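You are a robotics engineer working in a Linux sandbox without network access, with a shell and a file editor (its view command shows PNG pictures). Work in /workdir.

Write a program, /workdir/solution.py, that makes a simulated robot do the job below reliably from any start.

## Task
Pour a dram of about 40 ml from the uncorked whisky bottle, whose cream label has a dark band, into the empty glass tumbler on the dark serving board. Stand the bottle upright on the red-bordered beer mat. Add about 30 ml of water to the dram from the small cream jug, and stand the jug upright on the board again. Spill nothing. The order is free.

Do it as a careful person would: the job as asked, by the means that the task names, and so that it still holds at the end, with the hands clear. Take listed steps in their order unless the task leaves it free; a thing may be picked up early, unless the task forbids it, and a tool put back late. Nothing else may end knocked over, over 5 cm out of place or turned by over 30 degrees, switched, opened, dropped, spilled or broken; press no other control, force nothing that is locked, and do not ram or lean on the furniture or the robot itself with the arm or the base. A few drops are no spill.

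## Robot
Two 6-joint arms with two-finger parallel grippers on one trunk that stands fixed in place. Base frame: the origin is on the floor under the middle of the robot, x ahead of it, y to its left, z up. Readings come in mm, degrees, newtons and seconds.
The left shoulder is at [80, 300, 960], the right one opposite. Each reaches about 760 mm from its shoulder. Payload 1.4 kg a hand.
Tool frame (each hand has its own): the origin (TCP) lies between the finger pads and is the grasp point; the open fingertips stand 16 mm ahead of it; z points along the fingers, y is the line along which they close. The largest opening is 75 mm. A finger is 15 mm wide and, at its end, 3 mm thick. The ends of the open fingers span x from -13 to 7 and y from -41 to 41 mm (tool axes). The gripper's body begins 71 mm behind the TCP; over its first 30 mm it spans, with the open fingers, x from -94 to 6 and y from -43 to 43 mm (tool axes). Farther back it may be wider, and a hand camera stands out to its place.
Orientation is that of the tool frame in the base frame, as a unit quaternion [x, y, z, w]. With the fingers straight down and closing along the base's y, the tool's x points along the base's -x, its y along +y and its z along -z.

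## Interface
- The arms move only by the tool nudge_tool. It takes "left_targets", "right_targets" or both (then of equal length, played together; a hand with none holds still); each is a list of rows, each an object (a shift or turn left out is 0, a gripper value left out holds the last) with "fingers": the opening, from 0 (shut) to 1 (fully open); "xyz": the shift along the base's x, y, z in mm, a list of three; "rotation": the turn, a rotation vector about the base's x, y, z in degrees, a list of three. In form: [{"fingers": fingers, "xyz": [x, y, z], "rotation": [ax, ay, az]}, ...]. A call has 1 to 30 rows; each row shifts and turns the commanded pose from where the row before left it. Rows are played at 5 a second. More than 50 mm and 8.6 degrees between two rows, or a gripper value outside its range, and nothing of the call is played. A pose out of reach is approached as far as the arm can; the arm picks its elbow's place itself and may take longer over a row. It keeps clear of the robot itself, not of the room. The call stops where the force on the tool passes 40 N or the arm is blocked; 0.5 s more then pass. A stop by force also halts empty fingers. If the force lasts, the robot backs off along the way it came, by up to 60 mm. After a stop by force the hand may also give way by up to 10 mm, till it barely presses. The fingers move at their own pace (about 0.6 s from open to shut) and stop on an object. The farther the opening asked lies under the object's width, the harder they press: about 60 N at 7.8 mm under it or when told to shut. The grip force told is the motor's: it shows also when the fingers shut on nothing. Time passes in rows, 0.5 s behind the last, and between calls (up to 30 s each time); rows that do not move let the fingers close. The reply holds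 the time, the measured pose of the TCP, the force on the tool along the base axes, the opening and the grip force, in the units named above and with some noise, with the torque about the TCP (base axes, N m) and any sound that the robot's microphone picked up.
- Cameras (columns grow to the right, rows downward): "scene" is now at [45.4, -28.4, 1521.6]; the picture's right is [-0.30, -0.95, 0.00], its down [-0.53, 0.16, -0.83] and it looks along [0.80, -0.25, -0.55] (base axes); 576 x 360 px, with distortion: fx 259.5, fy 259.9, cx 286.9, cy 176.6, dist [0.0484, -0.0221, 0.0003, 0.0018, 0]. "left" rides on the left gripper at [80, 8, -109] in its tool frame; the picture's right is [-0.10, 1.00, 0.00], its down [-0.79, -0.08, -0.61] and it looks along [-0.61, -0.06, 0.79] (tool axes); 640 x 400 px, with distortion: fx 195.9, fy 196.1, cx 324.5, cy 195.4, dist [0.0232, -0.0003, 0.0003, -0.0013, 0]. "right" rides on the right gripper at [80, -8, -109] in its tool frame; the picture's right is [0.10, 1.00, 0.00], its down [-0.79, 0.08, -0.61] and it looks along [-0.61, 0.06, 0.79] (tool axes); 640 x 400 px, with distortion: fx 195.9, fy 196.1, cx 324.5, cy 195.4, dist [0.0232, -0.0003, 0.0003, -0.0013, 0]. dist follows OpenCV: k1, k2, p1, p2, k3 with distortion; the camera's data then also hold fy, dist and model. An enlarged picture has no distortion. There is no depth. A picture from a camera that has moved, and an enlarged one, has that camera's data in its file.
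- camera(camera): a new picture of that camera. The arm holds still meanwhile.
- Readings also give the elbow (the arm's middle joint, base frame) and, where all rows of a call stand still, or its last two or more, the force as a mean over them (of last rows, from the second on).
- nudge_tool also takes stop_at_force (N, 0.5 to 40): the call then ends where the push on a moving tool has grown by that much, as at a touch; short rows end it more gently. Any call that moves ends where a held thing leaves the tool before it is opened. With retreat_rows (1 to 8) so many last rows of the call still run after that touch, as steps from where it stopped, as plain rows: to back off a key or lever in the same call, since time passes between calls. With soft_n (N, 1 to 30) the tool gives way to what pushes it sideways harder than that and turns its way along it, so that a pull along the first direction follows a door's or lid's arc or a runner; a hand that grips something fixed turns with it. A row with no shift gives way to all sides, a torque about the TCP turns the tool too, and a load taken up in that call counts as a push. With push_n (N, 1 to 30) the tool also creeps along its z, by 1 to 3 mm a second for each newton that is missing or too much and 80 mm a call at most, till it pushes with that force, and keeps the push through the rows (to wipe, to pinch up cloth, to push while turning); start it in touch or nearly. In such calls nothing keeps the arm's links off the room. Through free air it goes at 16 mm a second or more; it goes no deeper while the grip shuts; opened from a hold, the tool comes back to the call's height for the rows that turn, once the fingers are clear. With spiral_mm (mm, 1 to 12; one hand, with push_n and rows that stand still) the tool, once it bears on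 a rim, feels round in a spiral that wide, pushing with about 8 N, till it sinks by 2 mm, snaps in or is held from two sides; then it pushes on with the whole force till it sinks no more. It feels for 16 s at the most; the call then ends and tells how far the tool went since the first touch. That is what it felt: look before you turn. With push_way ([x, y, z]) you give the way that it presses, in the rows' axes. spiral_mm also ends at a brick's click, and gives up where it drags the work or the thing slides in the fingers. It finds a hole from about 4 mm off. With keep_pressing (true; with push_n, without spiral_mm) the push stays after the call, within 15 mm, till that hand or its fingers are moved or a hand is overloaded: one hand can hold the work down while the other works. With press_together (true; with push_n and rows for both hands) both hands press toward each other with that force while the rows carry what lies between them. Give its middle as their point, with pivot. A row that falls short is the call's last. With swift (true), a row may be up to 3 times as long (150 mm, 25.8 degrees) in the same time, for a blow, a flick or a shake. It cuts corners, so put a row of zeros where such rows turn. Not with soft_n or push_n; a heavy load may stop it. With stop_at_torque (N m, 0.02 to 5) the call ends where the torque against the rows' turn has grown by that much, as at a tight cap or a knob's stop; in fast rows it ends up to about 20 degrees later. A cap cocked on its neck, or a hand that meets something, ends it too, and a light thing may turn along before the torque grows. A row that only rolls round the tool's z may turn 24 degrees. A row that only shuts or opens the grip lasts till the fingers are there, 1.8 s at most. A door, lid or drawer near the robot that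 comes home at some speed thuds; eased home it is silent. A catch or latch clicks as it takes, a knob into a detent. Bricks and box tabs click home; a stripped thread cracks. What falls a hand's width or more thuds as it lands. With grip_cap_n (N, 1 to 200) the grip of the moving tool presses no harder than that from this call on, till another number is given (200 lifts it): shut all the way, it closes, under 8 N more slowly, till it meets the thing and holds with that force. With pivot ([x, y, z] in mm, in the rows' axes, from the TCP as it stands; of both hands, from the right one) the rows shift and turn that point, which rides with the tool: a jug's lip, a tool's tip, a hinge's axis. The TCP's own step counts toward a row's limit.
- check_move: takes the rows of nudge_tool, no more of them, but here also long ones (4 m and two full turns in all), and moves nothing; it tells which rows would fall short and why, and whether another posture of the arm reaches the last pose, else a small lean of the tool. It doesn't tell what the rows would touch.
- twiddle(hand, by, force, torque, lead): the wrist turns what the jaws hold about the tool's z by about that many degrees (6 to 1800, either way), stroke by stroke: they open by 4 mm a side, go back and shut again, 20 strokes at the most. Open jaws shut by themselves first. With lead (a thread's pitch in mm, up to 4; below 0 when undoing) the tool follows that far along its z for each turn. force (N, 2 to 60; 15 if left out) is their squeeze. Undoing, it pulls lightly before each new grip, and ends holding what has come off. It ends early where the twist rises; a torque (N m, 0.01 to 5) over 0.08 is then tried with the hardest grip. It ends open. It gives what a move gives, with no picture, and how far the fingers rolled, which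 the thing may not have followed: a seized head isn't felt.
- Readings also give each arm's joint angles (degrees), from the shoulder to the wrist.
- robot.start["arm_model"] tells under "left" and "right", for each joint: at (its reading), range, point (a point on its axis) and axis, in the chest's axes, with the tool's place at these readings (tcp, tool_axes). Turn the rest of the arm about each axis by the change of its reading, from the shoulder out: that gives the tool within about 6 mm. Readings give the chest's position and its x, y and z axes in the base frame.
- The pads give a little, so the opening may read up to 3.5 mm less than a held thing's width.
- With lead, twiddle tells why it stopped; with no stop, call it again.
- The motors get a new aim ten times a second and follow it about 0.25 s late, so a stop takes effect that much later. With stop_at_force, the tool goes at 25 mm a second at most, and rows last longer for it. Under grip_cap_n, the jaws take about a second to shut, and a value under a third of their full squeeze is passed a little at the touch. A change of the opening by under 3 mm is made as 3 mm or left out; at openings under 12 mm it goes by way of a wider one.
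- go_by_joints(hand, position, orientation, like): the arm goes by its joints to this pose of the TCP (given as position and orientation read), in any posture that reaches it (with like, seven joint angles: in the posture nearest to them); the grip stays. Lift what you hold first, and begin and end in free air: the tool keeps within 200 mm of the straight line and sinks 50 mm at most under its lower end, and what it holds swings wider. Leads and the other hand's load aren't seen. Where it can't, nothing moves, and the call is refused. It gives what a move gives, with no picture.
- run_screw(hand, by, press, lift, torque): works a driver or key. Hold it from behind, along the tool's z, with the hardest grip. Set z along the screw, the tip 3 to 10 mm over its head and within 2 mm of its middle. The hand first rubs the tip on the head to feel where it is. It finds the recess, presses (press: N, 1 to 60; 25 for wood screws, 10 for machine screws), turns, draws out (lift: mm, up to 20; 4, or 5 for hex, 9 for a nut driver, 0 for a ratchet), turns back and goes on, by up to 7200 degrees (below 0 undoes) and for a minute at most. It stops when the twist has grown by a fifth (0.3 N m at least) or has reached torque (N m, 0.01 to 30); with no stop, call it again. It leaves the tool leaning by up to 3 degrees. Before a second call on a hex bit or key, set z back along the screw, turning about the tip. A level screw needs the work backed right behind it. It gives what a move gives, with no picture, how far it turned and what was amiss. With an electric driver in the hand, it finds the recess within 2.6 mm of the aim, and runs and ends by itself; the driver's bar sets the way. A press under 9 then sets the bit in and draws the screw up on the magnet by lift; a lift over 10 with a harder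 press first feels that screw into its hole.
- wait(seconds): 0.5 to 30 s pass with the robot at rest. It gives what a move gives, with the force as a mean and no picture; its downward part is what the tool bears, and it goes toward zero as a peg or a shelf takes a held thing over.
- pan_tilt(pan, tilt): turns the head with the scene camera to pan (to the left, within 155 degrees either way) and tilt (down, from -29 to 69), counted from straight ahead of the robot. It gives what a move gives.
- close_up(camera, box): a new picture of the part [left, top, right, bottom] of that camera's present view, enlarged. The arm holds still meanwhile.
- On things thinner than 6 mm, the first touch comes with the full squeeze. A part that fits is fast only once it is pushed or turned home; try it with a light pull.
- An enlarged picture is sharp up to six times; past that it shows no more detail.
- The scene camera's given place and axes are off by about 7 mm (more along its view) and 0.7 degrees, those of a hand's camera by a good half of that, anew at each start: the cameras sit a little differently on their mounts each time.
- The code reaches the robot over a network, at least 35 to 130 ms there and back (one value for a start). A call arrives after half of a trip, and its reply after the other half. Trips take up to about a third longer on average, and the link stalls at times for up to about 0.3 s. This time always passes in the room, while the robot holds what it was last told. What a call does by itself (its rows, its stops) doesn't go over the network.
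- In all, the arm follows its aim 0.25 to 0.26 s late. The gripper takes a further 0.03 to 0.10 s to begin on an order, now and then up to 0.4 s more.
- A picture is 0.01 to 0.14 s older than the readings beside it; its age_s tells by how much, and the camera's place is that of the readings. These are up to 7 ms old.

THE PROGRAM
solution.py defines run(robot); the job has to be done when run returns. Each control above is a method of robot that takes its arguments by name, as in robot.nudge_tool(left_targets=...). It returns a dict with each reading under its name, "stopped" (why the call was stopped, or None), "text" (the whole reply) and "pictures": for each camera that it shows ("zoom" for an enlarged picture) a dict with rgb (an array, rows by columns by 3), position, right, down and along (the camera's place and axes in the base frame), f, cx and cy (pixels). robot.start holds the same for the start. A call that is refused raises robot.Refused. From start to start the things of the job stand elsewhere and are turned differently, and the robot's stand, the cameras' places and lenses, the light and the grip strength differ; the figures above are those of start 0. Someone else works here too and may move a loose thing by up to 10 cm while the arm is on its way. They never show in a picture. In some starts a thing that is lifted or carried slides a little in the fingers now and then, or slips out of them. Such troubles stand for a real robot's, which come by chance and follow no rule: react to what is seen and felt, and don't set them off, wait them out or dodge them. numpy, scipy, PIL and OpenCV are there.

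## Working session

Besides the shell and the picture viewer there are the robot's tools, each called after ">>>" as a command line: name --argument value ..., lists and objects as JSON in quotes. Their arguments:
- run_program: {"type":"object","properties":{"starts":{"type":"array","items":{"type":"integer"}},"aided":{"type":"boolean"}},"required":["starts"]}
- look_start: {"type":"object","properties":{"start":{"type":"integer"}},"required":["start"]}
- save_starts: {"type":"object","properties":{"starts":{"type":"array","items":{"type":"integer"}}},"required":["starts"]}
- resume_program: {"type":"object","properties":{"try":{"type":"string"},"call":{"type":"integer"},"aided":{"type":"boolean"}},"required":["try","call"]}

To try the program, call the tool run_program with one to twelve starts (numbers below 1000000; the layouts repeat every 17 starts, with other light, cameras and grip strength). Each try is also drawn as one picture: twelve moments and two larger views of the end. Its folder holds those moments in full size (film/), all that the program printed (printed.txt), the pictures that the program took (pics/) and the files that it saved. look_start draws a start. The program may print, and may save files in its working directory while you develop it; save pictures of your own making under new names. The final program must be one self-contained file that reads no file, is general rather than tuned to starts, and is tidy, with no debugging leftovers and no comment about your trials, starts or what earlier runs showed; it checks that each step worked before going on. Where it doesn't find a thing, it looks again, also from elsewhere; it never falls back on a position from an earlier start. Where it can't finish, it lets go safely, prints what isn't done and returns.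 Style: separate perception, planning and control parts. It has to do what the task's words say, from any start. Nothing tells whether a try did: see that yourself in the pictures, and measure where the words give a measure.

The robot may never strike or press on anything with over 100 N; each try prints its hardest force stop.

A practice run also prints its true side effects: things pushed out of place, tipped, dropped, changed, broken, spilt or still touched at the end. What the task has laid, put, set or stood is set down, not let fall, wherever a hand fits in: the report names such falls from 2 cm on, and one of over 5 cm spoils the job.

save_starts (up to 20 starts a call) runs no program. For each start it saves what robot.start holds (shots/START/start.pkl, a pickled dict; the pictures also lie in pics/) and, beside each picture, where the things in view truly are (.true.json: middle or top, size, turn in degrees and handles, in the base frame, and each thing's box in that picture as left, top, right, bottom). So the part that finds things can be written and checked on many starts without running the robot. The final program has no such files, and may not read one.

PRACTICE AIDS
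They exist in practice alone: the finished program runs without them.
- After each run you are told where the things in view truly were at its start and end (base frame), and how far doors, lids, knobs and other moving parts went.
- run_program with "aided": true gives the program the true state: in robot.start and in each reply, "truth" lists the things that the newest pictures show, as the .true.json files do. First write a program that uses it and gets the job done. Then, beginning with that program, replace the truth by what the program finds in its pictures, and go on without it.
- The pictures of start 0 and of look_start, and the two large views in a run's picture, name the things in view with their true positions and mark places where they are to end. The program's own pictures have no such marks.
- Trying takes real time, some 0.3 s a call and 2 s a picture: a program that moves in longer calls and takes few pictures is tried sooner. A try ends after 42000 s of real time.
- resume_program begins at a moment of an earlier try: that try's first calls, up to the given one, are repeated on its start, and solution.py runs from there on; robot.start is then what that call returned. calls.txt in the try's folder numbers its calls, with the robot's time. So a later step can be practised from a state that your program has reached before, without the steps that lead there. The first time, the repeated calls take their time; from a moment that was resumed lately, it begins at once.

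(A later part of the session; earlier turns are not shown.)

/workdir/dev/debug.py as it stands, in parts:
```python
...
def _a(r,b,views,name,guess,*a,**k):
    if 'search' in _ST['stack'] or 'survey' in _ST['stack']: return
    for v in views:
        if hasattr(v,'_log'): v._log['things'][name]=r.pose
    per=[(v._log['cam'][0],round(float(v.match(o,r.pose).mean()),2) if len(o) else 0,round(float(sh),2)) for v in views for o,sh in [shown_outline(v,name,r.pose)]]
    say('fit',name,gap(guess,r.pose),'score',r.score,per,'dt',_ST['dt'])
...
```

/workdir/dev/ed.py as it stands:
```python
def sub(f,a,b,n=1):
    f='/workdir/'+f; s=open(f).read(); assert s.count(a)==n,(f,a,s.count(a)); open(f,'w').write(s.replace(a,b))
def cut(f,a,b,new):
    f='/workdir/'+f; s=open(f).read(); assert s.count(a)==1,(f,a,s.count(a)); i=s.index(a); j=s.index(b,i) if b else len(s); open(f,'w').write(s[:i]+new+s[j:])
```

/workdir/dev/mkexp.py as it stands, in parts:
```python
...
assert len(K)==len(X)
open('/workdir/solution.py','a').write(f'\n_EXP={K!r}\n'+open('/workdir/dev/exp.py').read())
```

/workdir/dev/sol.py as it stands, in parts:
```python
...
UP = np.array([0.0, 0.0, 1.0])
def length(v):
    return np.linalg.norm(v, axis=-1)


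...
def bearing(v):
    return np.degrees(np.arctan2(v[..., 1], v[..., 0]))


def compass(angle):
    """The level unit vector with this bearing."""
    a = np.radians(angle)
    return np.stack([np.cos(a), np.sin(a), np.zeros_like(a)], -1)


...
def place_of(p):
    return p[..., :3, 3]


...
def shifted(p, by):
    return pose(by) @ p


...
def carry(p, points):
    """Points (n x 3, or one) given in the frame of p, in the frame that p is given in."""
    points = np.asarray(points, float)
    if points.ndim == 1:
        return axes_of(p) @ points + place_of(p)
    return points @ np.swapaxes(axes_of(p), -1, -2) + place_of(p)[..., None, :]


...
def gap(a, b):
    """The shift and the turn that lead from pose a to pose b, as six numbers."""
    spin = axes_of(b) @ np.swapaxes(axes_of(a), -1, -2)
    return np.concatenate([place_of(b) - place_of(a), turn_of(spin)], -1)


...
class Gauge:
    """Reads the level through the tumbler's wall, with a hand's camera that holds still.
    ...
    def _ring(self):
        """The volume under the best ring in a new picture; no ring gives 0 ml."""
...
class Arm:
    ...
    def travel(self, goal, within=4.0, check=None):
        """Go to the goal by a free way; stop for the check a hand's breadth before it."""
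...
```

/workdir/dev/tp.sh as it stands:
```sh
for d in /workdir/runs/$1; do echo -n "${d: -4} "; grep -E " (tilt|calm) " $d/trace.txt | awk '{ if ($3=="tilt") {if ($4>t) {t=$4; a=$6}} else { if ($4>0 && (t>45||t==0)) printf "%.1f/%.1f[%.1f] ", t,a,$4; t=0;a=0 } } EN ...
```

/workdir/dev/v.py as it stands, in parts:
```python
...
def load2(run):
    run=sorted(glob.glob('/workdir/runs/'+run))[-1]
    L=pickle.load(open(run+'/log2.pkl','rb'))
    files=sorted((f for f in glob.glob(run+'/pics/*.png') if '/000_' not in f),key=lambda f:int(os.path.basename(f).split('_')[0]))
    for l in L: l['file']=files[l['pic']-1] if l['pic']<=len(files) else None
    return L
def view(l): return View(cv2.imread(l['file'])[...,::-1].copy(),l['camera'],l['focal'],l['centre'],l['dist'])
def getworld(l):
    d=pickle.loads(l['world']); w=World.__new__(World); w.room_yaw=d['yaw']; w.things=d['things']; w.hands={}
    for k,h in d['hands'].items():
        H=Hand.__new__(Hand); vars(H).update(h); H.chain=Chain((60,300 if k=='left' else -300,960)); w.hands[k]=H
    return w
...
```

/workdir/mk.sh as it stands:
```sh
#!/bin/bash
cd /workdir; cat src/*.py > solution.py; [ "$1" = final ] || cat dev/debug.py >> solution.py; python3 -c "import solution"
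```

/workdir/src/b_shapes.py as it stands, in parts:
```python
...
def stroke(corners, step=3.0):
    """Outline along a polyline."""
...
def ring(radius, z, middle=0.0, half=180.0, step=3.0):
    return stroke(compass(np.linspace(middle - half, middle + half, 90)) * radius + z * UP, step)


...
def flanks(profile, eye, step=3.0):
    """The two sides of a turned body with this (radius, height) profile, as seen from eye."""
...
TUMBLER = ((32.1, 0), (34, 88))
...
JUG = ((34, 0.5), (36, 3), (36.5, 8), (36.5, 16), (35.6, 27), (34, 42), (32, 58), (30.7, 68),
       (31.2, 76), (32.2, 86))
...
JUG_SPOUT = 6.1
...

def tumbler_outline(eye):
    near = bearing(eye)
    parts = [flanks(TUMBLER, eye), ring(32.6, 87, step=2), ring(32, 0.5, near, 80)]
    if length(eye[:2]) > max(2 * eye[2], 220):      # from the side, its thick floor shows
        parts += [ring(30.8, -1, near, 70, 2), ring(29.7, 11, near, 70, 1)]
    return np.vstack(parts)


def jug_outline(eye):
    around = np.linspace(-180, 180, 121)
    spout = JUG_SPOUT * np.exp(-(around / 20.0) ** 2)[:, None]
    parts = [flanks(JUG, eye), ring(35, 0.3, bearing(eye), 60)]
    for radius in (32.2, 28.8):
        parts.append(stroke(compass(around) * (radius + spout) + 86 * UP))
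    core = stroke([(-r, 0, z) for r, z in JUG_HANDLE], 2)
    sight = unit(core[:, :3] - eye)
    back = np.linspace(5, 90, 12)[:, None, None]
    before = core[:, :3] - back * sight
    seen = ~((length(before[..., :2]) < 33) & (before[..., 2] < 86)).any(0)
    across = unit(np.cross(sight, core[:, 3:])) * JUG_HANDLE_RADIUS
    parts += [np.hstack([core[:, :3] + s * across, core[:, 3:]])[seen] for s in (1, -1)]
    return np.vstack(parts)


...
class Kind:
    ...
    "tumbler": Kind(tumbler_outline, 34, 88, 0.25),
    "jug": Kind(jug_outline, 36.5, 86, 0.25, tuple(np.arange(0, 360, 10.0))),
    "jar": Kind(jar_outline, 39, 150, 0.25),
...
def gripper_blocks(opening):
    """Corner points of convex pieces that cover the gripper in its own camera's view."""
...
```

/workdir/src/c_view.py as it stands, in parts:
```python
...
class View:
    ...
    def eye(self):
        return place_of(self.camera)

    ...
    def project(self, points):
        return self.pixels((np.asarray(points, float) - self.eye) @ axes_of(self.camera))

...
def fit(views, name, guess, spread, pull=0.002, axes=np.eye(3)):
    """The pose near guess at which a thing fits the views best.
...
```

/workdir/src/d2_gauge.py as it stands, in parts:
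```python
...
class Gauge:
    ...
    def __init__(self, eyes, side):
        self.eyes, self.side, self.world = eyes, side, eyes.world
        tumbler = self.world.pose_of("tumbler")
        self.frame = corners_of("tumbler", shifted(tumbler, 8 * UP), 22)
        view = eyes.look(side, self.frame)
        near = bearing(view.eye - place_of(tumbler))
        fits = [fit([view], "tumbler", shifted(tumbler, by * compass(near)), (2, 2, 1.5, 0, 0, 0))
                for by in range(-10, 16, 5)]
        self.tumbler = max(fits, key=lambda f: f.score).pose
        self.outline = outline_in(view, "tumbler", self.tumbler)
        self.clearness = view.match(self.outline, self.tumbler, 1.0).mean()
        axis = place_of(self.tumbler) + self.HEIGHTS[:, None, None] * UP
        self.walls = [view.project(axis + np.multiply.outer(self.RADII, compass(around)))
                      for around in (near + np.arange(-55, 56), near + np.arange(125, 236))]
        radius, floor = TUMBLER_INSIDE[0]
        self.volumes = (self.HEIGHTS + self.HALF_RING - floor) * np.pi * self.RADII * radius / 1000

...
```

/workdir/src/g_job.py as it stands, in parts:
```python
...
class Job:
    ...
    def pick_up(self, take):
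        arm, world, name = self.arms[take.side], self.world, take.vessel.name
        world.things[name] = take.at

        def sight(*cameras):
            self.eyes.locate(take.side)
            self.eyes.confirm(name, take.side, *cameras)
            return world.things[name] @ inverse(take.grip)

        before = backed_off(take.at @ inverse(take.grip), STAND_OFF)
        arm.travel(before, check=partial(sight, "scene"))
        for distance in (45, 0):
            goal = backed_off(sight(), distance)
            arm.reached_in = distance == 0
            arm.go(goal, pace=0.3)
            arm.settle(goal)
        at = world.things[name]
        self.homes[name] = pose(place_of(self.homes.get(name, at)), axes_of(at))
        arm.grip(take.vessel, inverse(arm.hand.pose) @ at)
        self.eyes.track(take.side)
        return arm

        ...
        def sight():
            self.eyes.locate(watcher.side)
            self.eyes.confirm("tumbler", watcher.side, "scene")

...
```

View /workdir/m1.png

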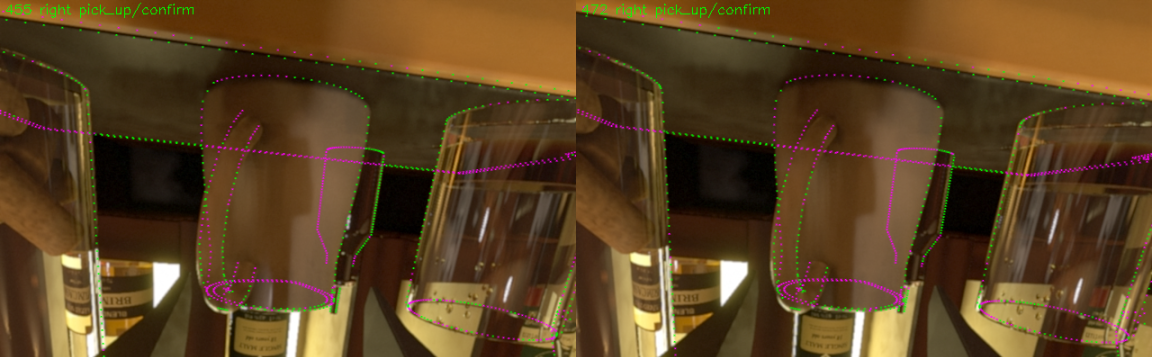

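```bash
cd /workdir && cat > /tmp/e.py <<'E'
import sys; sys.path.insert(0,'/workdir/dev')
from ed import *
cut('src/b_shapes.py','def tumbler_outline','def jug_outline','''def tumbler_outline(eye):
    return np.vstack([flanks(TUMBLER, eye), ring(32.6, 87, step=2),
                      ring(32, 0.5, bearing(eye), 80)])


def gauge_outline(eye):
    """The tumbler from the side, with the edges of its thick floor."""
    near = bearing(eye)
    return np.vstack([tumbler_outline(eye), ring(30.8, -1, near, 70, 2),
                      ring(29.7, 11, near, 70, 1)])


''')
sub('src/b_shapes.py','''    "jug": Kind(''','''    "gauge": Kind(gauge_outline, 34, 88, 0.25),
    "jug": Kind(''')
sub('src/b_shapes.py','''    around = np.linspace(-180, 180, 121)
    spout = JUG_SPOUT * np.exp(-(around / 20.0) ** 2)[:, None]
    parts = [flanks(JUG, eye), ring(35, 0.3, bearing(eye), 60)]
    for radius in (32.2, 28.8):
        parts.append(stroke(compass(around) * (radius + spout) + 86 * UP))
''','''    half, radii = (180, (32.2, 28.8)) if eye[2] > 86 else (80, (32.2,))
    around = compass(bearing(eye) + np.linspace(-half, half, 121))
    spout = JUG_SPOUT * np.exp(-(bearing(around) / 20.0) ** 2)[:, None]
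    parts = [flanks(JUG, eye), ring(35, 0.3, bearing(eye), 60)]
    parts += [stroke(around * (radius + spout) + 86 * UP) for radius in radii]
''')
sub('src/d2_gauge.py','''        near = bearing(view.eye - place_of(tumbler))
        fits = [fit([view], "tumbler", shifted''','''        view.screens = partial(view.screens, "tumbler")
        near = bearing(view.eye - place_of(tumbler))
        fits = [fit([view], "gauge", shifted''')
E
python3 /tmp/e.py && ./mk.sh && python3 dev/names.py | head -1; cd dev; cat > t20.py <<'E'
from sv import *
R=np.random.default_rng(0); S={}
def full(l,w):
    v=view(l); v.screens=partial(w.obstacles,'furniture',l['cam']); h=w.hands.get(l['cam'])
    for block in gripper_blocks(h.opening) if h else (): cv2.fillConvexPoly(v.free,cv2.convexHull(v.project(carry(h.pose,block)).astype(np.int32)),0)
    return v
if __name__=='__main__':
  for run in sorted(glob.glob('/workdir/runs/02[456]_*')):
    L=load2(os.path.basename(run))
    for i,l in enumerate(L):
        if not l['tag'].endswith('confirm') or l['cam']=='scene': continue
        w=getworld(l); ls=[l]+([L[i+1]] if L[i+1]['cam']=='scene' and L[i+1]['tag']==l['tag'] else [])
        names=[k for k in w.things if not np.allclose(w.things[k],l['things'][k])]
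        if not names: continue
        k=names[0]; V=[full(x,w) for x in ls]; at=l['things'][k]; sp=(4,4,0,0,0,4 if k=='jug' else 0)
        off=shifted(at,R.uniform(15,60)*compass(R.uniform(0,360)))
        for nm,U in ([('both',V),('scene',V[1:])] if len(V)==2 else [('hand',V)]):
            g=fit(U,k,w.things[k],sp); f=fit(U,k,off,sp); s=S.setdefault((k,nm),([],[],[]))
            s[0].append((round(float(g.score),2),round(float(g.share),1),run[-3:],l['n'])); s[2].append(length(gap(at,g.pose)[:3]))
            if length(gap(at,f.pose)[:3])>10: s[1].append(f.score)
  for k in sorted(S):
    a,b,c=S[k]; a.sort(); print(k,*['%.2f(%.1f)%s/%d'%x for x in a[:5]],a[len(a)//2][0],'moved',np.percentile(b,[50,75,90,97]),'change',np.percentile(c,[50,90,100]))
E
python3 t20.py
```

```text
unused defs [] long []
('bottle', 'both') 0.44(2.0)420/245 0.46(2.0)316/13 0.47(2.0)416/13 0.48(2.0)208/13 0.48(2.0)214/13 0.53 moved [0.14 0.17 0.22 0.3 ] change [0.   0.   0.01]
('bottle', 'hand') 0.38(0.8)212/17 0.39(0.6)318/63 0.39(0.8)208/17 0.39(0.9)315/17 0.40(0.6)420/62 0.5 moved [0.3  0.36 0.4  0.44] change [0.   0.02 0.21]
('bottle', 'scene') 0.47(1.0)420/245 0.51(1.0)420/54 0.52(1.0)307/13 0.52(1.0)318/55 0.52(1.0)414/13 0.57 moved [0.1  0.33 0.4  0.43] change [0.52 1.79 8.67]
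('jug', 'both') 0.45(2.0)212/284 0.51(2.0)204/317 0.51(2.0)316/200 0.52(1.5)215/266 0.52(1.7)317/274 0.61 moved [0.12 0.17 0.23 0.29] change [0.05 0.15 0.49]
('jug', 'hand') 0.38(1.0)215/298 0.40(1.0)218/323 0.40(1.0)318/455 0.41(1.0)318/472 0.41(1.0)417/281 0.55 moved [0.17 0.22 0.29 0.35] change [0.16 0.86 2.57]
('jug', 'scene') 0.52(1.0)212/284 0.53(0.5)215/266 0.54(0.8)424/322 0.55(0.6)322/323 0.55(0.7)317/274 0.7 moved [0.1  0.15 0.2  0.25] change [0.38 1.45 2.25]
('tumbler', 'both') 0.27(0.8)215/309 0.29(1.6)414/66 0.31(0.8)215/313 0.32(1.6)318/346 0.33(2.0)420/325 0.54 moved [0.18 0.28 0.34 0.42] change [0.   0.   0.25]
('tumbler', 'hand') 0.33(1.0)312/636 0.33(1.0)318/358 0.34(1.0)218/455 0.35(1.0)318/595 0.36(1.0)218/279 0.48 moved [0.16 0.22 0.29 0.4 ] change [0. 0. 0.]
('tumbler', 'scene') 0.00(0.0)211/227 0.00(0.0)313/221 0.27(0.6)217/46 0.29(0.5)217/50 0.31(0.5)217/42 0.63 moved [0.21 0.27 0.34 0.42] change [ 1.11  3.1  13.58]
```

```bash
cd /workdir && cat > /tmp/e.py <<'E'
import sys; sys.path.insert(0,'/workdir/dev')
from ed import *
sub('src/g_job.py','''        arm.travel(before, check=partial(sight, "scene"))
''','''        arm.travel(before, check=partial(sight, "scene"))
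        sight("scene")
''')
sub('dev/debug.py',"v._log['things'][name]=r.pose","v._log['things'][name.replace('gauge','tumbler')]=r.pose")
E
python3 /tmp/e.py && ./mk.sh && python3 dev/names.py | head -1; cd dev; cat > t21.py <<'E'
from t20 import *
for run in('026_start417','026_start421'):
  L=load2(run)
  for a,i in enumerate(L):
    if i['tag'].endswith('__init__'):
        w=getworld(i); w.volume=0; G=[l for l in L[a:] if l['tag'].endswith('_ring') and l['cam']==i['cam']]
        seq=iter([i,G[0],G[-1]]); e=types.SimpleNamespace(world=w,look=lambda *a:full(next(seq),w))
        g=Gauge(e,i['cam']); print(run,g._ring(),g._ring())
E
python3 t21.py
```

```text
unused defs [] long []
026_start417 0.0 47.33287571392193
026_start417 47.33287571392193 78.222499773769
026_start421 0.0 38.10028694175563
026_start421 38.10028694175563 68.82691830250052
```

>>> run_program --starts '[516,524,522,519,510,526,511,514,517,521,525,523]'

```text
start 516: the program ran to its end; ended at 721 s after 543 calls; force stops 0; side effects: none; picture: runs/028_start516/film.png
truly, at the start (base frame, mm): 
truly, at the end (base frame, mm): whisky bottle middle [706.0, 224.0, 1042.0], turned -50.0 degrees; medium tumbler middle [688.0, 26.0, 975.0], turned -157.0 degrees; beer mat middle [707.0, 222.0, 904.0], turned -136.0 degrees; water jug middle [569.0, -81.0, 974.0], turned 130.0 degrees; serving board top [643.0, -122.0, 931.0], turned -86.0 degrees; cork stopper middle [559.0, 389.0, 919.0], turned -86.0 degrees; glass jar middle [602.0, -252.0, 1006.0], turned -86.0 degrees
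truly, parts that move: top bar drawer slides from 0 (shut) to 415 (open) mm: 0 at the start, 0 to 0 on the way, 0 at the end
The tumbler holds 40 ml after pouring from the bottle.
296  404.3 STOPPED stopped in row 7 (left hand): the held thing left the tool; the commanded pose is now the measured one
296 Looking again, as the tumbler slipped out of the fingers.
The tumbler holds 70 ml after pouring from the jug.
The dram is poured and watered; the bottle and the jug are put away.

start 524: the program ran to its end; ended at 717 s after 546 calls; force stops 0; side effects: none; picture: runs/028_start524/film.png
truly, at the start (base frame, mm): 
truly, at the end (base frame, mm): whisky bottle middle [712.0, 294.0, 1042.0], turned 62.0 degrees; medium tumbler middle [693.0, -15.0, 975.0], turned 81.0 degrees; beer mat middle [715.0, 292.0, 904.0], turned 49.0 degrees; water jug middle [615.0, -176.0, 974.0], turned -146.0 degrees; serving board top [686.0, -161.0, 931.0], turned -85.0 degrees; cork stopper middle [593.0, 349.0, 919.0], turned -85.0 degrees; glass jar middle [646.0, -291.0, 1006.0], turned -85.0 degrees
truly, parts that move: top bar drawer slides from 0 (shut) to 415 (open) mm: 0 at the start, 0 to 0 on the way, 0 at the end
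 28   38.1 STOPPED stopped in row 7 (left hand): the held thing left the tool; the commanded pose is now the measured one
28 Looking again, as the bottle slipped out of the fingers.
The tumbler holds 40 ml after pouring from the bottle.
241  290.5 STOPPED stopped in row 6 (right hand): the held thing left the tool; the commanded pose is now the measured one
241 Looking again, as the jug slipped out of the fingers.
The tumbler holds 71 ml after pouring from the jug.
The dram is poured and watered; the bottle and the jug are put away.

start 522: the program ran to its end; ended at 612 s after 499 calls; force stops 0; side effects: none; picture: runs/028_start522/film.png
truly, at the start (base frame, mm): whisky bottle middle [532.0, 109.0, 1040.0], turned -105.0 degrees; medium tumbler middle [679.0, -30.0, 975.0], turned -2.0 degrees; beer mat middle [641.0, 142.0, 904.0], turned 105.0 degrees; water jug middle [563.0, -63.0, 974.0], turned -72.0 degrees; serving board top [610.0, -177.0, 931.0], turned -86.0 degrees; glass jar middle [569.0, -307.0, 1006.0], turned -86.0 degrees; serving board middle [610.0, -177.0, 917.0], turned -86.0 degrees; top bar drawer middle [661.0, 488.0, 752.0], slid to 0.0 (shut 0.0, open 415.0); pint glass middle [716.0, 117.0, 713.0], turned -86.0 degrees; dasher bottle middle [655.0, -111.0, 978.0], turned -86.0 degrees; second bar drawer middle [661.0, 488.0, 615.0], slid to 0.0 (shut 0.0, open 415.0); dasher top middle [655.0, -111.0, 1034.0], turned -86.0 degrees
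truly, at the end (base frame, mm): whisky bottle middle [637.0, 143.0, 1042.0], turned -92.0 degrees; medium tumbler middle [679.0, -27.0, 975.0], turned 13.0 degrees; beer mat middle [641.0, 142.0, 904.0], turned 105.0 degrees; water jug middle [538.0, -161.0, 974.0], turned -136.0 degrees; serving board top [610.0, -177.0, 931.0], turned -86.0 degrees; cork stopper middle [523.0, 333.0, 919.0], turned -86.0 degrees; glass jar middle [569.0, -307.0, 1006.0], turned -86.0 degrees; serving board middle [610.0, -177.0, 917.0], turned -86.0 degrees; dasher top middle [655.0, -111.0, 1034.0], turned -86.0 degrees
truly, parts that move: top bar drawer slides from 0 (shut) to 415 (open) mm: 0 at the start, 0 to 0 on the way, 0 at the end; second bar drawer slides from 0 (shut) to 415 (open) mm: 0 at the start, 0 to 0 on the way, 0 at the end
The tumbler holds 42 ml after pouring from the bottle.
The tumbler holds 72 ml after pouring from the jug.
The dram is poured and watered; the bottle and the jug are put away.

start 519: the program ran to its end; ended at 493 s after 395 calls; force stops 0; side effects: none; picture: runs/028_start519/film.png
truly, at the start (base frame, mm): whisky bottle middle [505.0, 135.0, 1040.0], turned 164.0 degrees; medium tumbler middle [572.0, 8.0, 975.0], turned 166.0 degrees; beer mat middle [645.0, 279.0, 904.0], turned -36.0 degrees; water jug middle [538.0, -122.0, 974.0], turned -86.0 degrees; serving board top [604.0, -134.0, 931.0], turned -86.0 degrees; glass jar middle [563.0, -264.0, 1006.0], turned -86.0 degrees; serving board middle [604.0, -134.0, 917.0], turned -86.0 degrees; top bar drawer middle [658.0, 531.0, 752.0], slid to 0.0 (shut 0.0, open 415.0); pint glass middle [711.0, 160.0, 713.0], turned -86.0 degrees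; dasher bottle middle [650.0, -68.0, 978.0], turned -86.0 degrees; dasher top middle [650.0, -68.0, 1034.0], turned -86.0 degrees; second bar drawer middle [658.0, 531.0, 615.0], slid to 0.0 (shut 0.0, open 415.0)
truly, at the end (base frame, mm): whisky bottle middle [644.0, 281.0, 1042.0], turned 173.0 degrees; medium tumbler middle [543.0, -8.0, 975.0], turned 166.0 degrees; beer mat middle [645.0, 279.0, 904.0], turned -36.0 degrees; water jug middle [529.0, -123.0, 974.0], turned -132.0 degrees; serving board top [604.0, -134.0, 931.0], turned -86.0 degrees; cork stopper middle [520.0, 377.0, 919.0], turned -86.0 degrees; glass jar middle [563.0, -264.0, 1006.0], turned -86.0 degrees; serving board middle [604.0, -134.0, 917.0], turned -86.0 degrees
truly, parts that move: top bar drawer slides from 0 (shut) to 415 (open) mm: 0 at the start, 0 to 0 on the way, 0 at the end; second bar drawer slides from 0 (shut) to 415 (open) mm: 0 at the start, 0 to 0 on the way, 0 at the end
The tumbler holds 44 ml after pouring from the bottle.
The tumbler holds 75 ml after pouring from the jug.
The dram is poured and watered; the bottle and the jug are put away.

start 510: the program ran to its end; ended at 861 s after 611 calls; force stops 0; side effects: none; picture: runs/028_start510/film.png
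truly, at the start (base frame, mm): 
truly, at the end (base frame, mm): whisky bottle middle [684.0, 163.0, 1042.0], turned -21.0 degrees; medium tumbler middle [563.0, -149.0, 975.0], turned -11.0 degrees; beer mat middle [685.0, 162.0, 904.0], turned -155.0 degrees; water jug middle [545.0, -274.0, 974.0], turned 155.0 degrees; serving board top [596.0, -264.0, 931.0], turned -95.0 degrees; glass jar middle [536.0, -387.0, 1006.0], turned -95.0 degrees; serving board middle [596.0, -264.0, 917.0], turned -95.0 degrees; cork stopper middle [589.0, 253.0, 919.0], turned -95.0 degrees; dasher top middle [652.0, -205.0, 1034.0], turned -95.0 degrees; dasher bottle middle [652.0, -205.0, 978.0], turned -95.0 degrees
truly, parts that move: top bar drawer slides from 0 (shut) to 415 (open) mm: 0 at the start, 0 to 0 on the way, 0 at the end
The tumbler holds 41 ml after pouring from the bottle.
The tumbler holds 72 ml after pouring from the jug.
The dram is poured and watered; the bottle and the jug are put away.

start 526: the program ran to its end; ended at 623 s after 445 calls; force stops 0; side effects: none; picture: runs/028_start526/film.png
truly, at the start (base frame, mm): 
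truly, at the end (base frame, mm): whisky bottle middle [601.0, 260.0, 1042.0], turned 62.0 degrees; medium tumbler middle [570.0, -17.0, 975.0], turned -9.0 degrees; beer mat middle [604.0, 261.0, 904.0], turned -57.0 degrees; water jug middle [623.0, -197.0, 974.0], turned 178.0 degrees; serving board top [629.0, -154.0, 931.0], turned -87.0 degrees; cork stopper middle [554.0, 358.0, 919.0], turned -87.0 degrees; glass jar middle [585.0, -283.0, 1006.0], turned -87.0 degrees; serving board middle [629.0, -154.0, 917.0], turned -87.0 degrees
truly, parts that move: top bar drawer slides from 0 (shut) to 415 (open) mm: 0 at the start, 0 to 0 on the way, 0 at the end
The tumbler holds 43 ml after pouring from the bottle.
The tumbler holds 74 ml after pouring from the jug.
The dram is poured and watered; the bottle and the jug are put away.

start 511: the program ran to its end; ended at 402 s after 366 calls; force stops 0; side effects: none; picture: runs/028_start511/film.png
truly, at the start (base frame, mm): 
truly, at the end (base frame, mm): whisky bottle middle [704.0, 110.0, 1042.0], turned 135.0 degrees; medium tumbler middle [596.0, -145.0, 975.0], turned -126.0 degrees; beer mat middle [709.0, 111.0, 904.0], turned 144.0 degrees; water jug middle [539.0, -249.0, 974.0], turned -151.0 degrees; serving board top [615.0, -278.0, 931.0], turned -97.0 degrees; glass jar middle [550.0, -398.0, 1006.0], turned -97.0 degrees; serving board middle [615.0, -278.0, 917.0], turned -97.0 degrees; cork stopper middle [627.0, 239.0, 919.0], turned -97.0 degrees; dasher top middle [672.0, -221.0, 1034.0], turned -97.0 degrees; dasher bottle middle [672.0, -221.0, 978.0], turned -97.0 degrees
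truly, parts that move: top bar drawer slides from 0 (shut) to 415 (open) mm: 0 at the start, 0 to 0 on the way, 0 at the end
The tumbler holds 42 ml after pouring from the bottle.
The tumbler holds 73 ml after pouring from the jug.
The dram is poured and watered; the bottle and the jug are put away.

start 514: the program ran to its end; ended at 332 s after 324 calls; force stops 0; side effects: none; picture: runs/028_start514/film.png
truly, at the start (base frame, mm): 
truly, at the end (base frame, mm): 
truly, parts that move: top bar drawer slides from 0 (shut) to 415 (open) mm: 0 at the start, 0 to 0 on the way, 0 at the end; second bar drawer slides from 0 (shut) to 415 (open) mm: 0 at the start, 0 to 0 on the way, 0 at the end
The tumbler holds 44 ml after pouring from the bottle.
The tumbler holds 73 ml after pouring from the jug.
The dram is poured and watered; the bottle and the jug are put away.

start 517: the program ran to its end; ended at 377 s after 315 calls; force stops 0; side effects: none; picture: runs/028_start517/film.png
truly, at the start (base frame, mm): 
truly, at the end (base frame, mm): 
The tumbler holds 40 ml after pouring from the bottle.
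The tumbler holds 71 ml after pouring from the jug.
The dram is poured and watered; the bottle and the jug are put away.

start 521: the program ran to its end; ended at 675 s after 489 calls; force stops 0; side effects: none; picture: runs/028_start521/film.png
truly, at the start (base frame, mm): 
truly, at the end (base frame, mm): whisky bottle middle [553.0, 282.0, 1042.0], turned -109.0 degrees; medium tumbler middle [597.0, 22.0, 975.0], turned -169.0 degrees; beer mat middle [554.0, 282.0, 904.0], turned -26.0 degrees; water jug middle [606.0, -169.0, 974.0], turned -154.0 degrees; serving board top [673.0, -125.0, 931.0], turned -83.0 degrees; cork stopper middle [565.0, 381.0, 919.0], turned -83.0 degrees; glass jar middle [638.0, -257.0, 1006.0], turned -83.0 degrees
truly, parts that move: top bar drawer slides from 0 (shut) to 415 (open) mm: 0 at the start, 0 to 0 on the way, 0 at the end
The tumbler holds 44 ml after pouring from the bottle.
The tumbler holds 75 ml after pouring from the jug.
The dram is poured and watered; the bottle and the jug are put away.

start 525: the program ran to its end; ended at 409 s after 356 calls; force stops 0; side effects: none; picture: runs/028_start525/film.png
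truly, at the start (base frame, mm): 
truly, at the end (base frame, mm): whisky bottle middle [625.0, 148.0, 1042.0], turned 74.0 degrees; medium tumbler middle [556.0, -112.0, 975.0], turned 55.0 degrees; beer mat middle [631.0, 142.0, 904.0], turned 135.0 degrees; water jug middle [531.0, -249.0, 974.0], turned -148.0 degrees; serving board top [601.0, -264.0, 931.0], turned -94.0 degrees; glass jar middle [542.0, -387.0, 1006.0], turned -94.0 degrees; cork stopper middle [591.0, 254.0, 919.0], turned -94.0 degrees; serving board middle [601.0, -264.0, 917.0], turned -94.0 degrees; dasher top middle [656.0, -205.0, 1034.0], turned -94.0 degrees; dasher bottle middle [656.0, -205.0, 978.0], turned -94.0 degrees
truly, parts that move: top bar drawer slides from 0 (shut) to 415 (open) mm: 0 at the start, 0 to 0 on the way, 0 at the end
The tumbler holds 43 ml after pouring from the bottle.
The tumbler holds 75 ml after pouring from the jug.
The dram is poured and watered; the bottle and the jug are put away.

start 523: the program ran to its end; ended at 567 s after 451 calls; force stops 0; side effects: none; picture: runs/028_start523/film.png
truly, at the start (base frame, mm): 
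truly, at the end (base frame, mm): whisky bottle middle [639.0, 211.0, 1042.0], turned -81.0 degrees; medium tumbler middle [546.0, 28.0, 975.0], turned 97.0 degrees; beer mat middle [640.0, 211.0, 904.0], turned 156.0 degrees; water jug middle [532.0, -83.0, 974.0], turned -165.0 degrees; serving board top [616.0, -106.0, 931.0], turned -85.0 degrees; cork stopper middle [522.0, 403.0, 919.0], turned -85.0 degrees; glass jar middle [577.0, -236.0, 1006.0], turned -85.0 degrees; serving board middle [616.0, -106.0, 917.0], turned -85.0 degrees
The tumbler holds 40 ml after pouring from the bottle.
272  344.5 STOPPED stopped in row 4 (left hand): the held thing left the tool; the commanded pose is now the measured one
272 Looking again, as the jug slipped out of the fingers.
The tumbler holds 68 ml after pouring from the jug.
The dram is poured and watered; the bottle and the jug are put away.
```

```bash
cd /workdir && ls && ls runs | tail -15 && wc -l src/*.py && cat mk.sh
```

```text
dev
m1.png
mk.sh
pics
runs
shots
solution.py
src
start0
026_start422
026_start424
027_start417
028_start510
028_start511
028_start514
028_start516
028_start517
028_start519
028_start521
028_start522
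028_start523
028_start524
028_start525
028_start526
  138 src/a0_head.py
   67 src/a1_arm.py
  145 src/b_shapes.py
  226 src/c2_world.py
  241 src/c_view.py
   65 src/d2_gauge.py
  196 src/d_eyes.py
  425 src/e_plan.py
  208 src/f_control.py
  214 src/g_job.py
 1925 total
#!/bin/bash
cd /workdir; cat src/*.py > solution.py; [ "$1" = final ] || cat dev/debug.py >> solution.py; python3 -c "import solution"
```

```bash
cd /workdir && bash dev/tp.sh '028_*' | head -150
```

```text
t510 95.2/95.3[10.7] 97.2/97.4[31.0] 98.0/98.1[41.2] 68.0/68.2[41.6] [41.6] 49.2/49.1[42.4] 56.8/56.7[44.5] 64.3/64.3[68.1] 64.3/64.3[71.7] 
t511 95.1/95.1[9.3] 97.0/96.9[26.6] 98.5/98.6[42.4] 68.0/68.1[41.6] [41.6] 49.4/49.3[41.6] 57.8/57.5[44.0] 65.5/65.0[67.4] 65.7/65.5[73.2] 
t514 95.2/95.1[10.0] 97.3/97.3[32.0] 97.9/98.1[43.5] 68.0/67.9[43.8] [43.8] 49.3/49.3[44.5] 57.5/57.5[45.2] 65.5/65.1[64.8] 67.2/66.9[73.4] 
t516 95.1/95.2[10.5] 96.9/97.2[27.5] 98.2/98.3[40.2] 68.0/68.2[40.2] [40.2] 49.4/49.7[40.2] 55.6/55.6[41.9] 63.5/63.9[64.3] 64.2/64.4[70.3] 
t517 99.0/99.0[31.0] 99.6/99.8[39.5] 68.0/68.1[40.9] [40.9] 49.4/49.2[40.9] 57.8/57.5[53.3] 62.2/62.1[71.0] 
t519 95.1/95.0[10.7] 96.9/97.0[30.3] 97.8/98.1[43.5] 68.0/68.2[43.1] [43.1] 49.4/49.3[43.1] 57.8/57.4[48.0] 64.6/64.5[74.6] 
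t521 95.3/95.3[15.6] 96.8/96.9[35.3] 96.9/97.2[44.5] 68.0/67.9[44.5] [44.5] 49.4/49.1[45.9] 57.4/57.3[68.8] 58.0/57.8[74.6] 
t522 95.3/95.4[17.0] 96.6/97.2[36.2] 96.7/96.8[42.4] 68.0/68.1[42.8] [43.1] 49.3/49.3[42.8] 56.9/56.7[43.8] 64.8/64.8[66.9] 65.5/65.1[72.4] 
t523 95.2/95.1[11.2] 97.0/97.0[28.9] 98.1/98.0[40.2] 68.0/68.0[38.8] [38.8] 49.2/48.9[38.8] 57.7/57.7[51.6] 62.0/62.0[68.1] 
t524 98.8/98.8[32.4] 99.1/99.2[39.5] 68.0/68.1[38.8] [38.8] 49.4/49.2[38.8] 57.3/56.9[51.6] 61.6/61.8[71.0] 
t525 95.1/94.9[14.9] 96.6/96.8[35.0] 96.8/96.8[43.1] 68.0/68.2[43.1] [43.1] 49.4/49.6[43.1] 57.8/57.7[52.1] 63.3/63.1[74.6] 
t526 95.3/95.3[15.1] 96.8/97.1[34.6] 97.0/97.3[43.1] 68.0/68.0[42.4] [42.4] 49.4/49.5[42.4] 55.8/55.8[67.4] 56.2/56.4[73.9] 
```

```bash
cd /workdir && ./mk.sh final && python3 dev/names.py | head -1; cat src/a0_head.py src/a1_arm.py src/b_shapes.py
```

```text
unused defs [] long []
"""Pour a dram of whisky, stand the bottle on the beer mat and add water from the jug.

Lengths are in mm, angles in degrees, volumes in ml. A pose is a 4 x 4 matrix.
The parts, in order: geometry, perception, planning, control and the job itself.
"""
from copy import copy
from dataclasses import dataclass, field
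from functools import cache, partial
from itertools import product
from operator import itemgetter

import cv2
import numpy as np
from scipy.ndimage import maximum_filter1d
from scipy.spatial.distance import cdist
from scipy.spatial.transform import Rotation

DRAM_ML = 40.0
WATER_ML = 30.0

COUNTER_Z = 903.0
BOARD_SIZE = (220.0, 365.0, 28.0)
BOARD_Z = COUNTER_Z + BOARD_SIZE[2]
MAT_SIZE = (94.0, 94.0, 2.0)


class Trouble(Exception):
    """A step cannot be done or did not work."""


# ======================================================================================
# Geometry
# ======================================================================================

UP = np.array([0.0, 0.0, 1.0])


def length(v):
    return np.linalg.norm(v, axis=-1)


def unit(v):
    v = np.asarray(v, float)
    return v / np.maximum(length(v), 1e-9)[..., None]


def bearing(v):
    return np.degrees(np.arctan2(v[..., 1], v[..., 0]))


def compass(angle):
    """The level unit vector with this bearing."""
    a = np.radians(angle)
    return np.stack([np.cos(a), np.sin(a), np.zeros_like(a)], -1)


def turn(vector):
    """Rotation matrices of rotation vectors."""
    angle = np.radians(length(vector))[..., None, None]
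    cross = np.cross(np.eye(3), unit(vector)[..., None, :])
    return np.eye(3) + np.sin(angle) * cross + (1 - np.cos(angle)) * (cross @ cross)


def turn_of(matrix):
    """Rotation vectors of rotation matrices or poses."""
    m = np.asarray(matrix)[..., :3, :3]
    return Rotation.from_matrix(m.reshape(-1, 3, 3)).as_rotvec(degrees=True).reshape(m.shape[:-1])


def pose(place=(0, 0, 0), axes=np.eye(3)):
    place, axes = np.asarray(place, float), np.asarray(axes, float)
    out = np.zeros(np.broadcast_shapes(place.shape[:-1], axes.shape[:-2]) + (4, 4))
    out[..., :3, :3], out[..., :3, 3], out[..., 3, 3] = axes, place, 1.0
    return out


def place_of(p):
    return p[..., :3, 3]


def axes_of(p):
    return p[..., :3, :3]


def standing(place, yaw=0.0):
    return pose(place, turn(np.multiply.outer(yaw, UP)))


def tipping(angle):
    """Rotation matrices that tip the x axis down by these angles."""
    return turn(np.multiply.outer(angle, (0, 1, 0)))


def yaw_of(p):
    return bearing(p[..., :3, 0])


def lean_of(p):
    return np.degrees(np.arccos(np.clip(p[..., 2, 2], -1, 1)))


def shifted(p, by):
    return pose(by) @ p


def inverse(p):
    return np.linalg.inv(p)


def carry(p, points):
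    """Points (n x 3, or one) given in the frame of p, in the frame that p is given in."""
    points = np.asarray(points, float)
    if points.ndim == 1:
        return axes_of(p) @ points + place_of(p)
    return points @ np.swapaxes(axes_of(p), -1, -2) + place_of(p)[..., None, :]


def nudged(p, step, about):
    """p shifted by step[:3] and turned by step[3:] about a point."""
    spin = turn(step[..., 3:])
    return pose(about - spin @ about + step[..., :3], spin) @ p


def gap(a, b):
    """The shift and the turn that lead from pose a to pose b, as six numbers."""
    spin = axes_of(b) @ np.swapaxes(axes_of(a), -1, -2)
    return np.concatenate([place_of(b) - place_of(a), turn_of(spin)], -1)


def line(a, b, mm, degrees, eased=False):
    """Poses on the straight way from a (left out) to b, no farther apart than given."""
    d = gap(a, b)
    steps = max(length(d[:3]) / mm, length(d[3:]) / degrees)
    count = int(1.5 * steps + 1.8 if eased else steps + 1)
    t = np.arange(1, count + 1)[:, None] / count
    return nudged(a, (3 * t ** 2 - 2 * t ** 3 if eased else t) * d, place_of(a))


# ======================================================================================
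# Geometry: the arms
# ======================================================================================
# Joints are counted alike for both arms: swing, shoulder, elbow, wrist pitch, yaw and roll.

LINKS = np.array([(0, 0, 0), (20, 0, 0), (0, 0, 264), (245, 0, 60), (74, 0, 0), (0, 0, 0)], float)
JOINT_AXES = np.eye(3)[[2, 1, 1, 1, 2, 0]]
JOINT_RANGE = np.array([(-100, -88, -64, -88, -88, -118), (100, 118, 85, 88, 88, 118)], float)
STIFFNESS = np.array([80, 80, 80, 10, 10, 10.0])                # N m per radian
FRICTION = np.array([0.19, 0.42, 0.38, 0.44, 0.23, 0.26])       # degrees that a joint trails
FLANGE = pose((166.5, 0, -44), [[0, 0, 1], [0, 1, 0], [-1, 0, 0]])


def hand_pose(place, heading, pitch):
    """A hand that points along heading and pitch degrees down, with its camera underneath."""
    return standing(place, heading) @ pose(axes=tipping(pitch) @ axes_of(FLANGE))


class Chain:
    """The kinematics of one arm. All methods take stacks of poses or joint angles as well."""

    def __init__(self, root):
        self.root = np.asarray(root, float)

    def frames(self, joints):
        frame, frames = pose(self.root), []
        for k in range(6):
            frame = frame @ pose(LINKS[k], turn(joints[..., k, None] * JOINT_AXES[k]))
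            frames.append(frame)
        return np.stack(frames, -3)

    def hand(self, joints):
        return self.frames(joints)[..., 5, :, :] @ FLANGE

    def joints(self, hand):
        flange = hand @ inverse(FLANGE)
        wrist = place_of(flange) - self.root
        swing = bearing(wrist)
        axes = turn(np.multiply.outer(-swing, UP)) @ axes_of(flange)
        dip = np.arctan2(-axes[..., 2, 0], axes[..., 0, 0])
        out = length(wrist[..., :2]) - LINKS[1, 0] - LINKS[4, 0] * np.cos(dip)
        high = wrist[..., 2] + LINKS[4, 0] * np.sin(dip)
        upper, fore = length(LINKS[2]), length(LINKS[3])
        bend = np.arccos(np.clip((out ** 2 + high ** 2 - upper ** 2 - fore ** 2)
                                 / (2 * upper * fore), -1, 1))
        shoulder = np.arctan2(out, high) - np.arctan2(fore * np.sin(bend),
                                                      upper + fore * np.cos(bend))
        elbow = bend - np.arctan2(LINKS[3, 0], LINKS[3, 2])
        return np.degrees(np.stack([
            np.radians(swing), shoulder, elbow, dip - shoulder - elbow,
            np.arcsin(np.clip(axes[..., 1, 0], -1, 1)),
            np.arctan2(-axes[..., 1, 2], axes[..., 1, 1])], -1))

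    def jacobian(self, joints, point=(0, 0, 0)):
        """The shift and turn of a point of the tool frame for one degree of each joint."""
        frames = self.frames(joints)
        at = carry(frames[..., 5, :, :] @ FLANGE, point)
        axes = (axes_of(frames) @ JOINT_AXES[..., None])[..., 0]
        shifts = np.radians(np.cross(axes, at[..., None, :] - place_of(frames)))
        return np.swapaxes(np.concatenate([shifts, axes], -1), -1, -2)


def joint_room(joints):
    """The degrees that are left to the nearest end of a joint's range."""
    return np.minimum(joints - JOINT_RANGE[0], JOINT_RANGE[1] - joints).min(-1)


# ======================================================================================
# Perception: what things look like
# ======================================================================================
# An outline is an n x 6 array: points on a thing's visible edges, and the edges' directions.

def stroke(corners, step=3.0):
    """Outline along a polyline."""
    corners = np.asarray(corners, float)
    run = np.r_[0, np.cumsum(length(np.diff(corners, axis=0)))]
    at = np.arange(step / 2, run[-1], step)
    leg = np.searchsorted(run, at) - 1
    way = unit(corners[leg + 1] - corners[leg])
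    return np.hstack([corners[leg] + way * (at - run[leg])[:, None], way])


def ring(radius, z, middle=0.0, half=180.0, step=3.0):
    return stroke(compass(np.linspace(middle - half, middle + half, 90)) * radius + z * UP, step)


def rectangle(half_x, half_y, z, step):
    signs = ((1, 1), (-1, 1), (-1, -1), (1, -1), (1, 1))
    return stroke([(a * half_x, b * half_y, z) for a, b in signs], step)


def flanks(profile, eye, step=3.0):
    """The two sides of a turned body with this (radius, height) profile, as seen from eye."""
    r, _, z, dr, _, dz = stroke([(r, 0, z) for r, z in profile], step).T
    cosine = (r + dr / np.maximum(dz, 1e-3) * (eye[2] - z)) / length(eye[:2])
    seen = np.abs(cosine) < 0.95
    r, z, dr, dz = (v[seen, None] for v in (r, z, dr, dz))
    sides = []
    for sign in (1, -1):
        out = compass(bearing(eye) + sign * np.degrees(np.arccos(cosine[seen])))
        sides.append(np.hstack([out * r + z * UP, out * dr + dz * UP]))
    return np.vstack(sides)


BOTTLE = ((32.5, 3), (32.5, 163), (29, 175), (16.5, 207), (14.8, 217), (15, 224), (14.3, 274))
TUMBLER = ((32.1, 0), (34, 88))
TUMBLER_INSIDE = ((29.7, 12), (31.6, 88))
JUG = ((34, 0.5), (36, 3), (36.5, 8), (36.5, 16), (35.6, 27), (34, 42), (32, 58), (30.7, 68),
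       (31.2, 76), (32.2, 86))
JUG_HANDLE = ((34, 67), (40, 76.5), (48, 80), (57, 77), (63.5, 68), (65.5, 58), (62.5, 44),
              (55, 30), (46, 20), (38, 14))
JUG_HANDLE_RADIUS = 3.7
JUG_SPOUT = 6.1
JAR = ((38.5, 0), (39, 150))
DASHER = ((21, 1), (21, 58), (11, 76), (10.5, 84))


def bottle_outline(eye):
    near = bearing(eye)
    mouth = 180 if eye[2] > 274 else 80
    return np.vstack([flanks(BOTTLE[:6], eye, 4), flanks(BOTTLE[5:], eye, 1.5),
                      ring(14.2, 274, near, mouth, 1.5), ring(15, 224, near, 80, 1.5),
                      ring(31.5, 1, near, 80), ring(32.5, 41, step=9), ring(32.5, 146, step=9)])


def tumbler_outline(eye):
    return np.vstack([flanks(TUMBLER, eye), ring(32.6, 87, step=2),
                      ring(32, 0.5, bearing(eye), 80)])


def gauge_outline(eye):
    """The tumbler from the side, with the edges of its thick floor."""
    near = bearing(eye)
    return np.vstack([tumbler_outline(eye), ring(30.8, -1, near, 70, 2),
                      ring(29.7, 11, near, 70, 1)])


def jug_outline(eye):
    half, radii = (180, (32.2, 28.8)) if eye[2] > 86 else (80, (32.2,))
    around = compass(bearing(eye) + np.linspace(-half, half, 121))
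    spout = JUG_SPOUT * np.exp(-(bearing(around) / 20.0) ** 2)[:, None]
    parts = [flanks(JUG, eye), ring(35, 0.3, bearing(eye), 60)]
    parts += [stroke(around * (radius + spout) + 86 * UP) for radius in radii]
    core = stroke([(-r, 0, z) for r, z in JUG_HANDLE], 2)
    sight = unit(core[:, :3] - eye)
    back = np.linspace(5, 90, 12)[:, None, None]
    before = core[:, :3] - back * sight
    seen = ~((length(before[..., :2]) < 33) & (before[..., 2] < 86)).any(0)
    across = unit(np.cross(sight, core[:, 3:])) * JUG_HANDLE_RADIUS
    parts += [np.hstack([core[:, :3] + s * across, core[:, 3:]])[seen] for s in (1, -1)]
    return np.vstack(parts)


def jar_outline(eye):
    return np.vstack([flanks(JAR, eye, 4), ring(38, 149.5), ring(38, 0.5, bearing(eye), 80)])


def dasher_outline(eye):
    return np.vstack([flanks(DASHER, eye, 2), flanks(((3, 102), (2.3, 124)), eye, 2),
                      ring(20.5, 0.5, bearing(eye), 80, 2)])


def board_outline(eye):
    x, y, z = BOARD_SIZE[0] / 2, BOARD_SIZE[1] / 2, BOARD_SIZE[2]
    foot = rectangle(x - 0.5, y - 0.5, 0.3, 5)
    facing = np.cross(eye - foot[:, :3], foot[:, 3:])[:, 2] > 0
    return np.vstack([rectangle(x, y, z, 5), rectangle(x - 5.5, y - 6.3, z, 5), foot[facing]])


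def mat_outline(eye):
    return np.vstack([rectangle(half, half, MAT_SIZE[2], 4) for half in (47.2, 41.5, 36.8)])


@dataclass(frozen=True)
class Kind:
    outline: object
    radius: float
    height: float
    least_score: float      # of a fit that counts as found
    yaws: tuple = (0.0,)    # the turns in which it is looked for


KINDS = {
    "board": Kind(board_outline, 213, BOARD_SIZE[2], 0.3, (-3.0, 0.0, 3.0)),
    "mat": Kind(mat_outline, 66, MAT_SIZE[2], 0.3, tuple(np.arange(-45, 45, 7.5))),
    "bottle": Kind(bottle_outline, 32.5, 274, 0.25),
    "tumbler": Kind(tumbler_outline, 34, 88, 0.25),
    "gauge": Kind(gauge_outline, 34, 88, 0.25),
    "jug": Kind(jug_outline, 36.5, 86, 0.25, tuple(np.arange(0, 360, 10.0))),
    "jar": Kind(jar_outline, 39, 150, 0.25),
    "dasher": Kind(dasher_outline, 21, 124, 0.25),
}


def finger_outline():
    """The open fingers as the hand's own camera sees them, in the tool frame."""
    edges = (((6.5, 39.4, 9), (6.5, 46.5, -20), (6.5, 61.7, -55)),
             ((-7.7, 37.5, 7), (-21.3, 37.5, -6), (-30.4, 37.5, -22), (-37.7, 37.5, -36)),
             ((6.5, 38.7, 5), (6.5, 39.2, -60)), ((6.5, 40, -63.5), (6.5, 58, -63.5)))
    return np.vstack([stroke(np.multiply(e, (1, s, 1)), 1.5) for e in edges for s in (1, -1)])


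def gripper_blocks(opening):
    """Corner points of convex pieces that cover the gripper in its own camera's view."""
    y = opening / 2
    finger = np.array([(7, y, 11), (7, y + 3, 11), (-22, y - 1, -4), (-60, y - 1, -50),
                       (7, y + 27, -56), (7, y + 27, -70), (7, y - 1, -70), (-60, y + 27, -70)])
    rail = [(x, s * 50, z) for x in (-2, -60) for s in (1, -1) for z in (-52, -88)]
    body = [(x, s * 32, z) for x in (-14, -60) for s in (1, -1) for z in (-70, -150)]
    return [finger, finger * (1, -1, 1), np.array(rail), np.array(body)]
```

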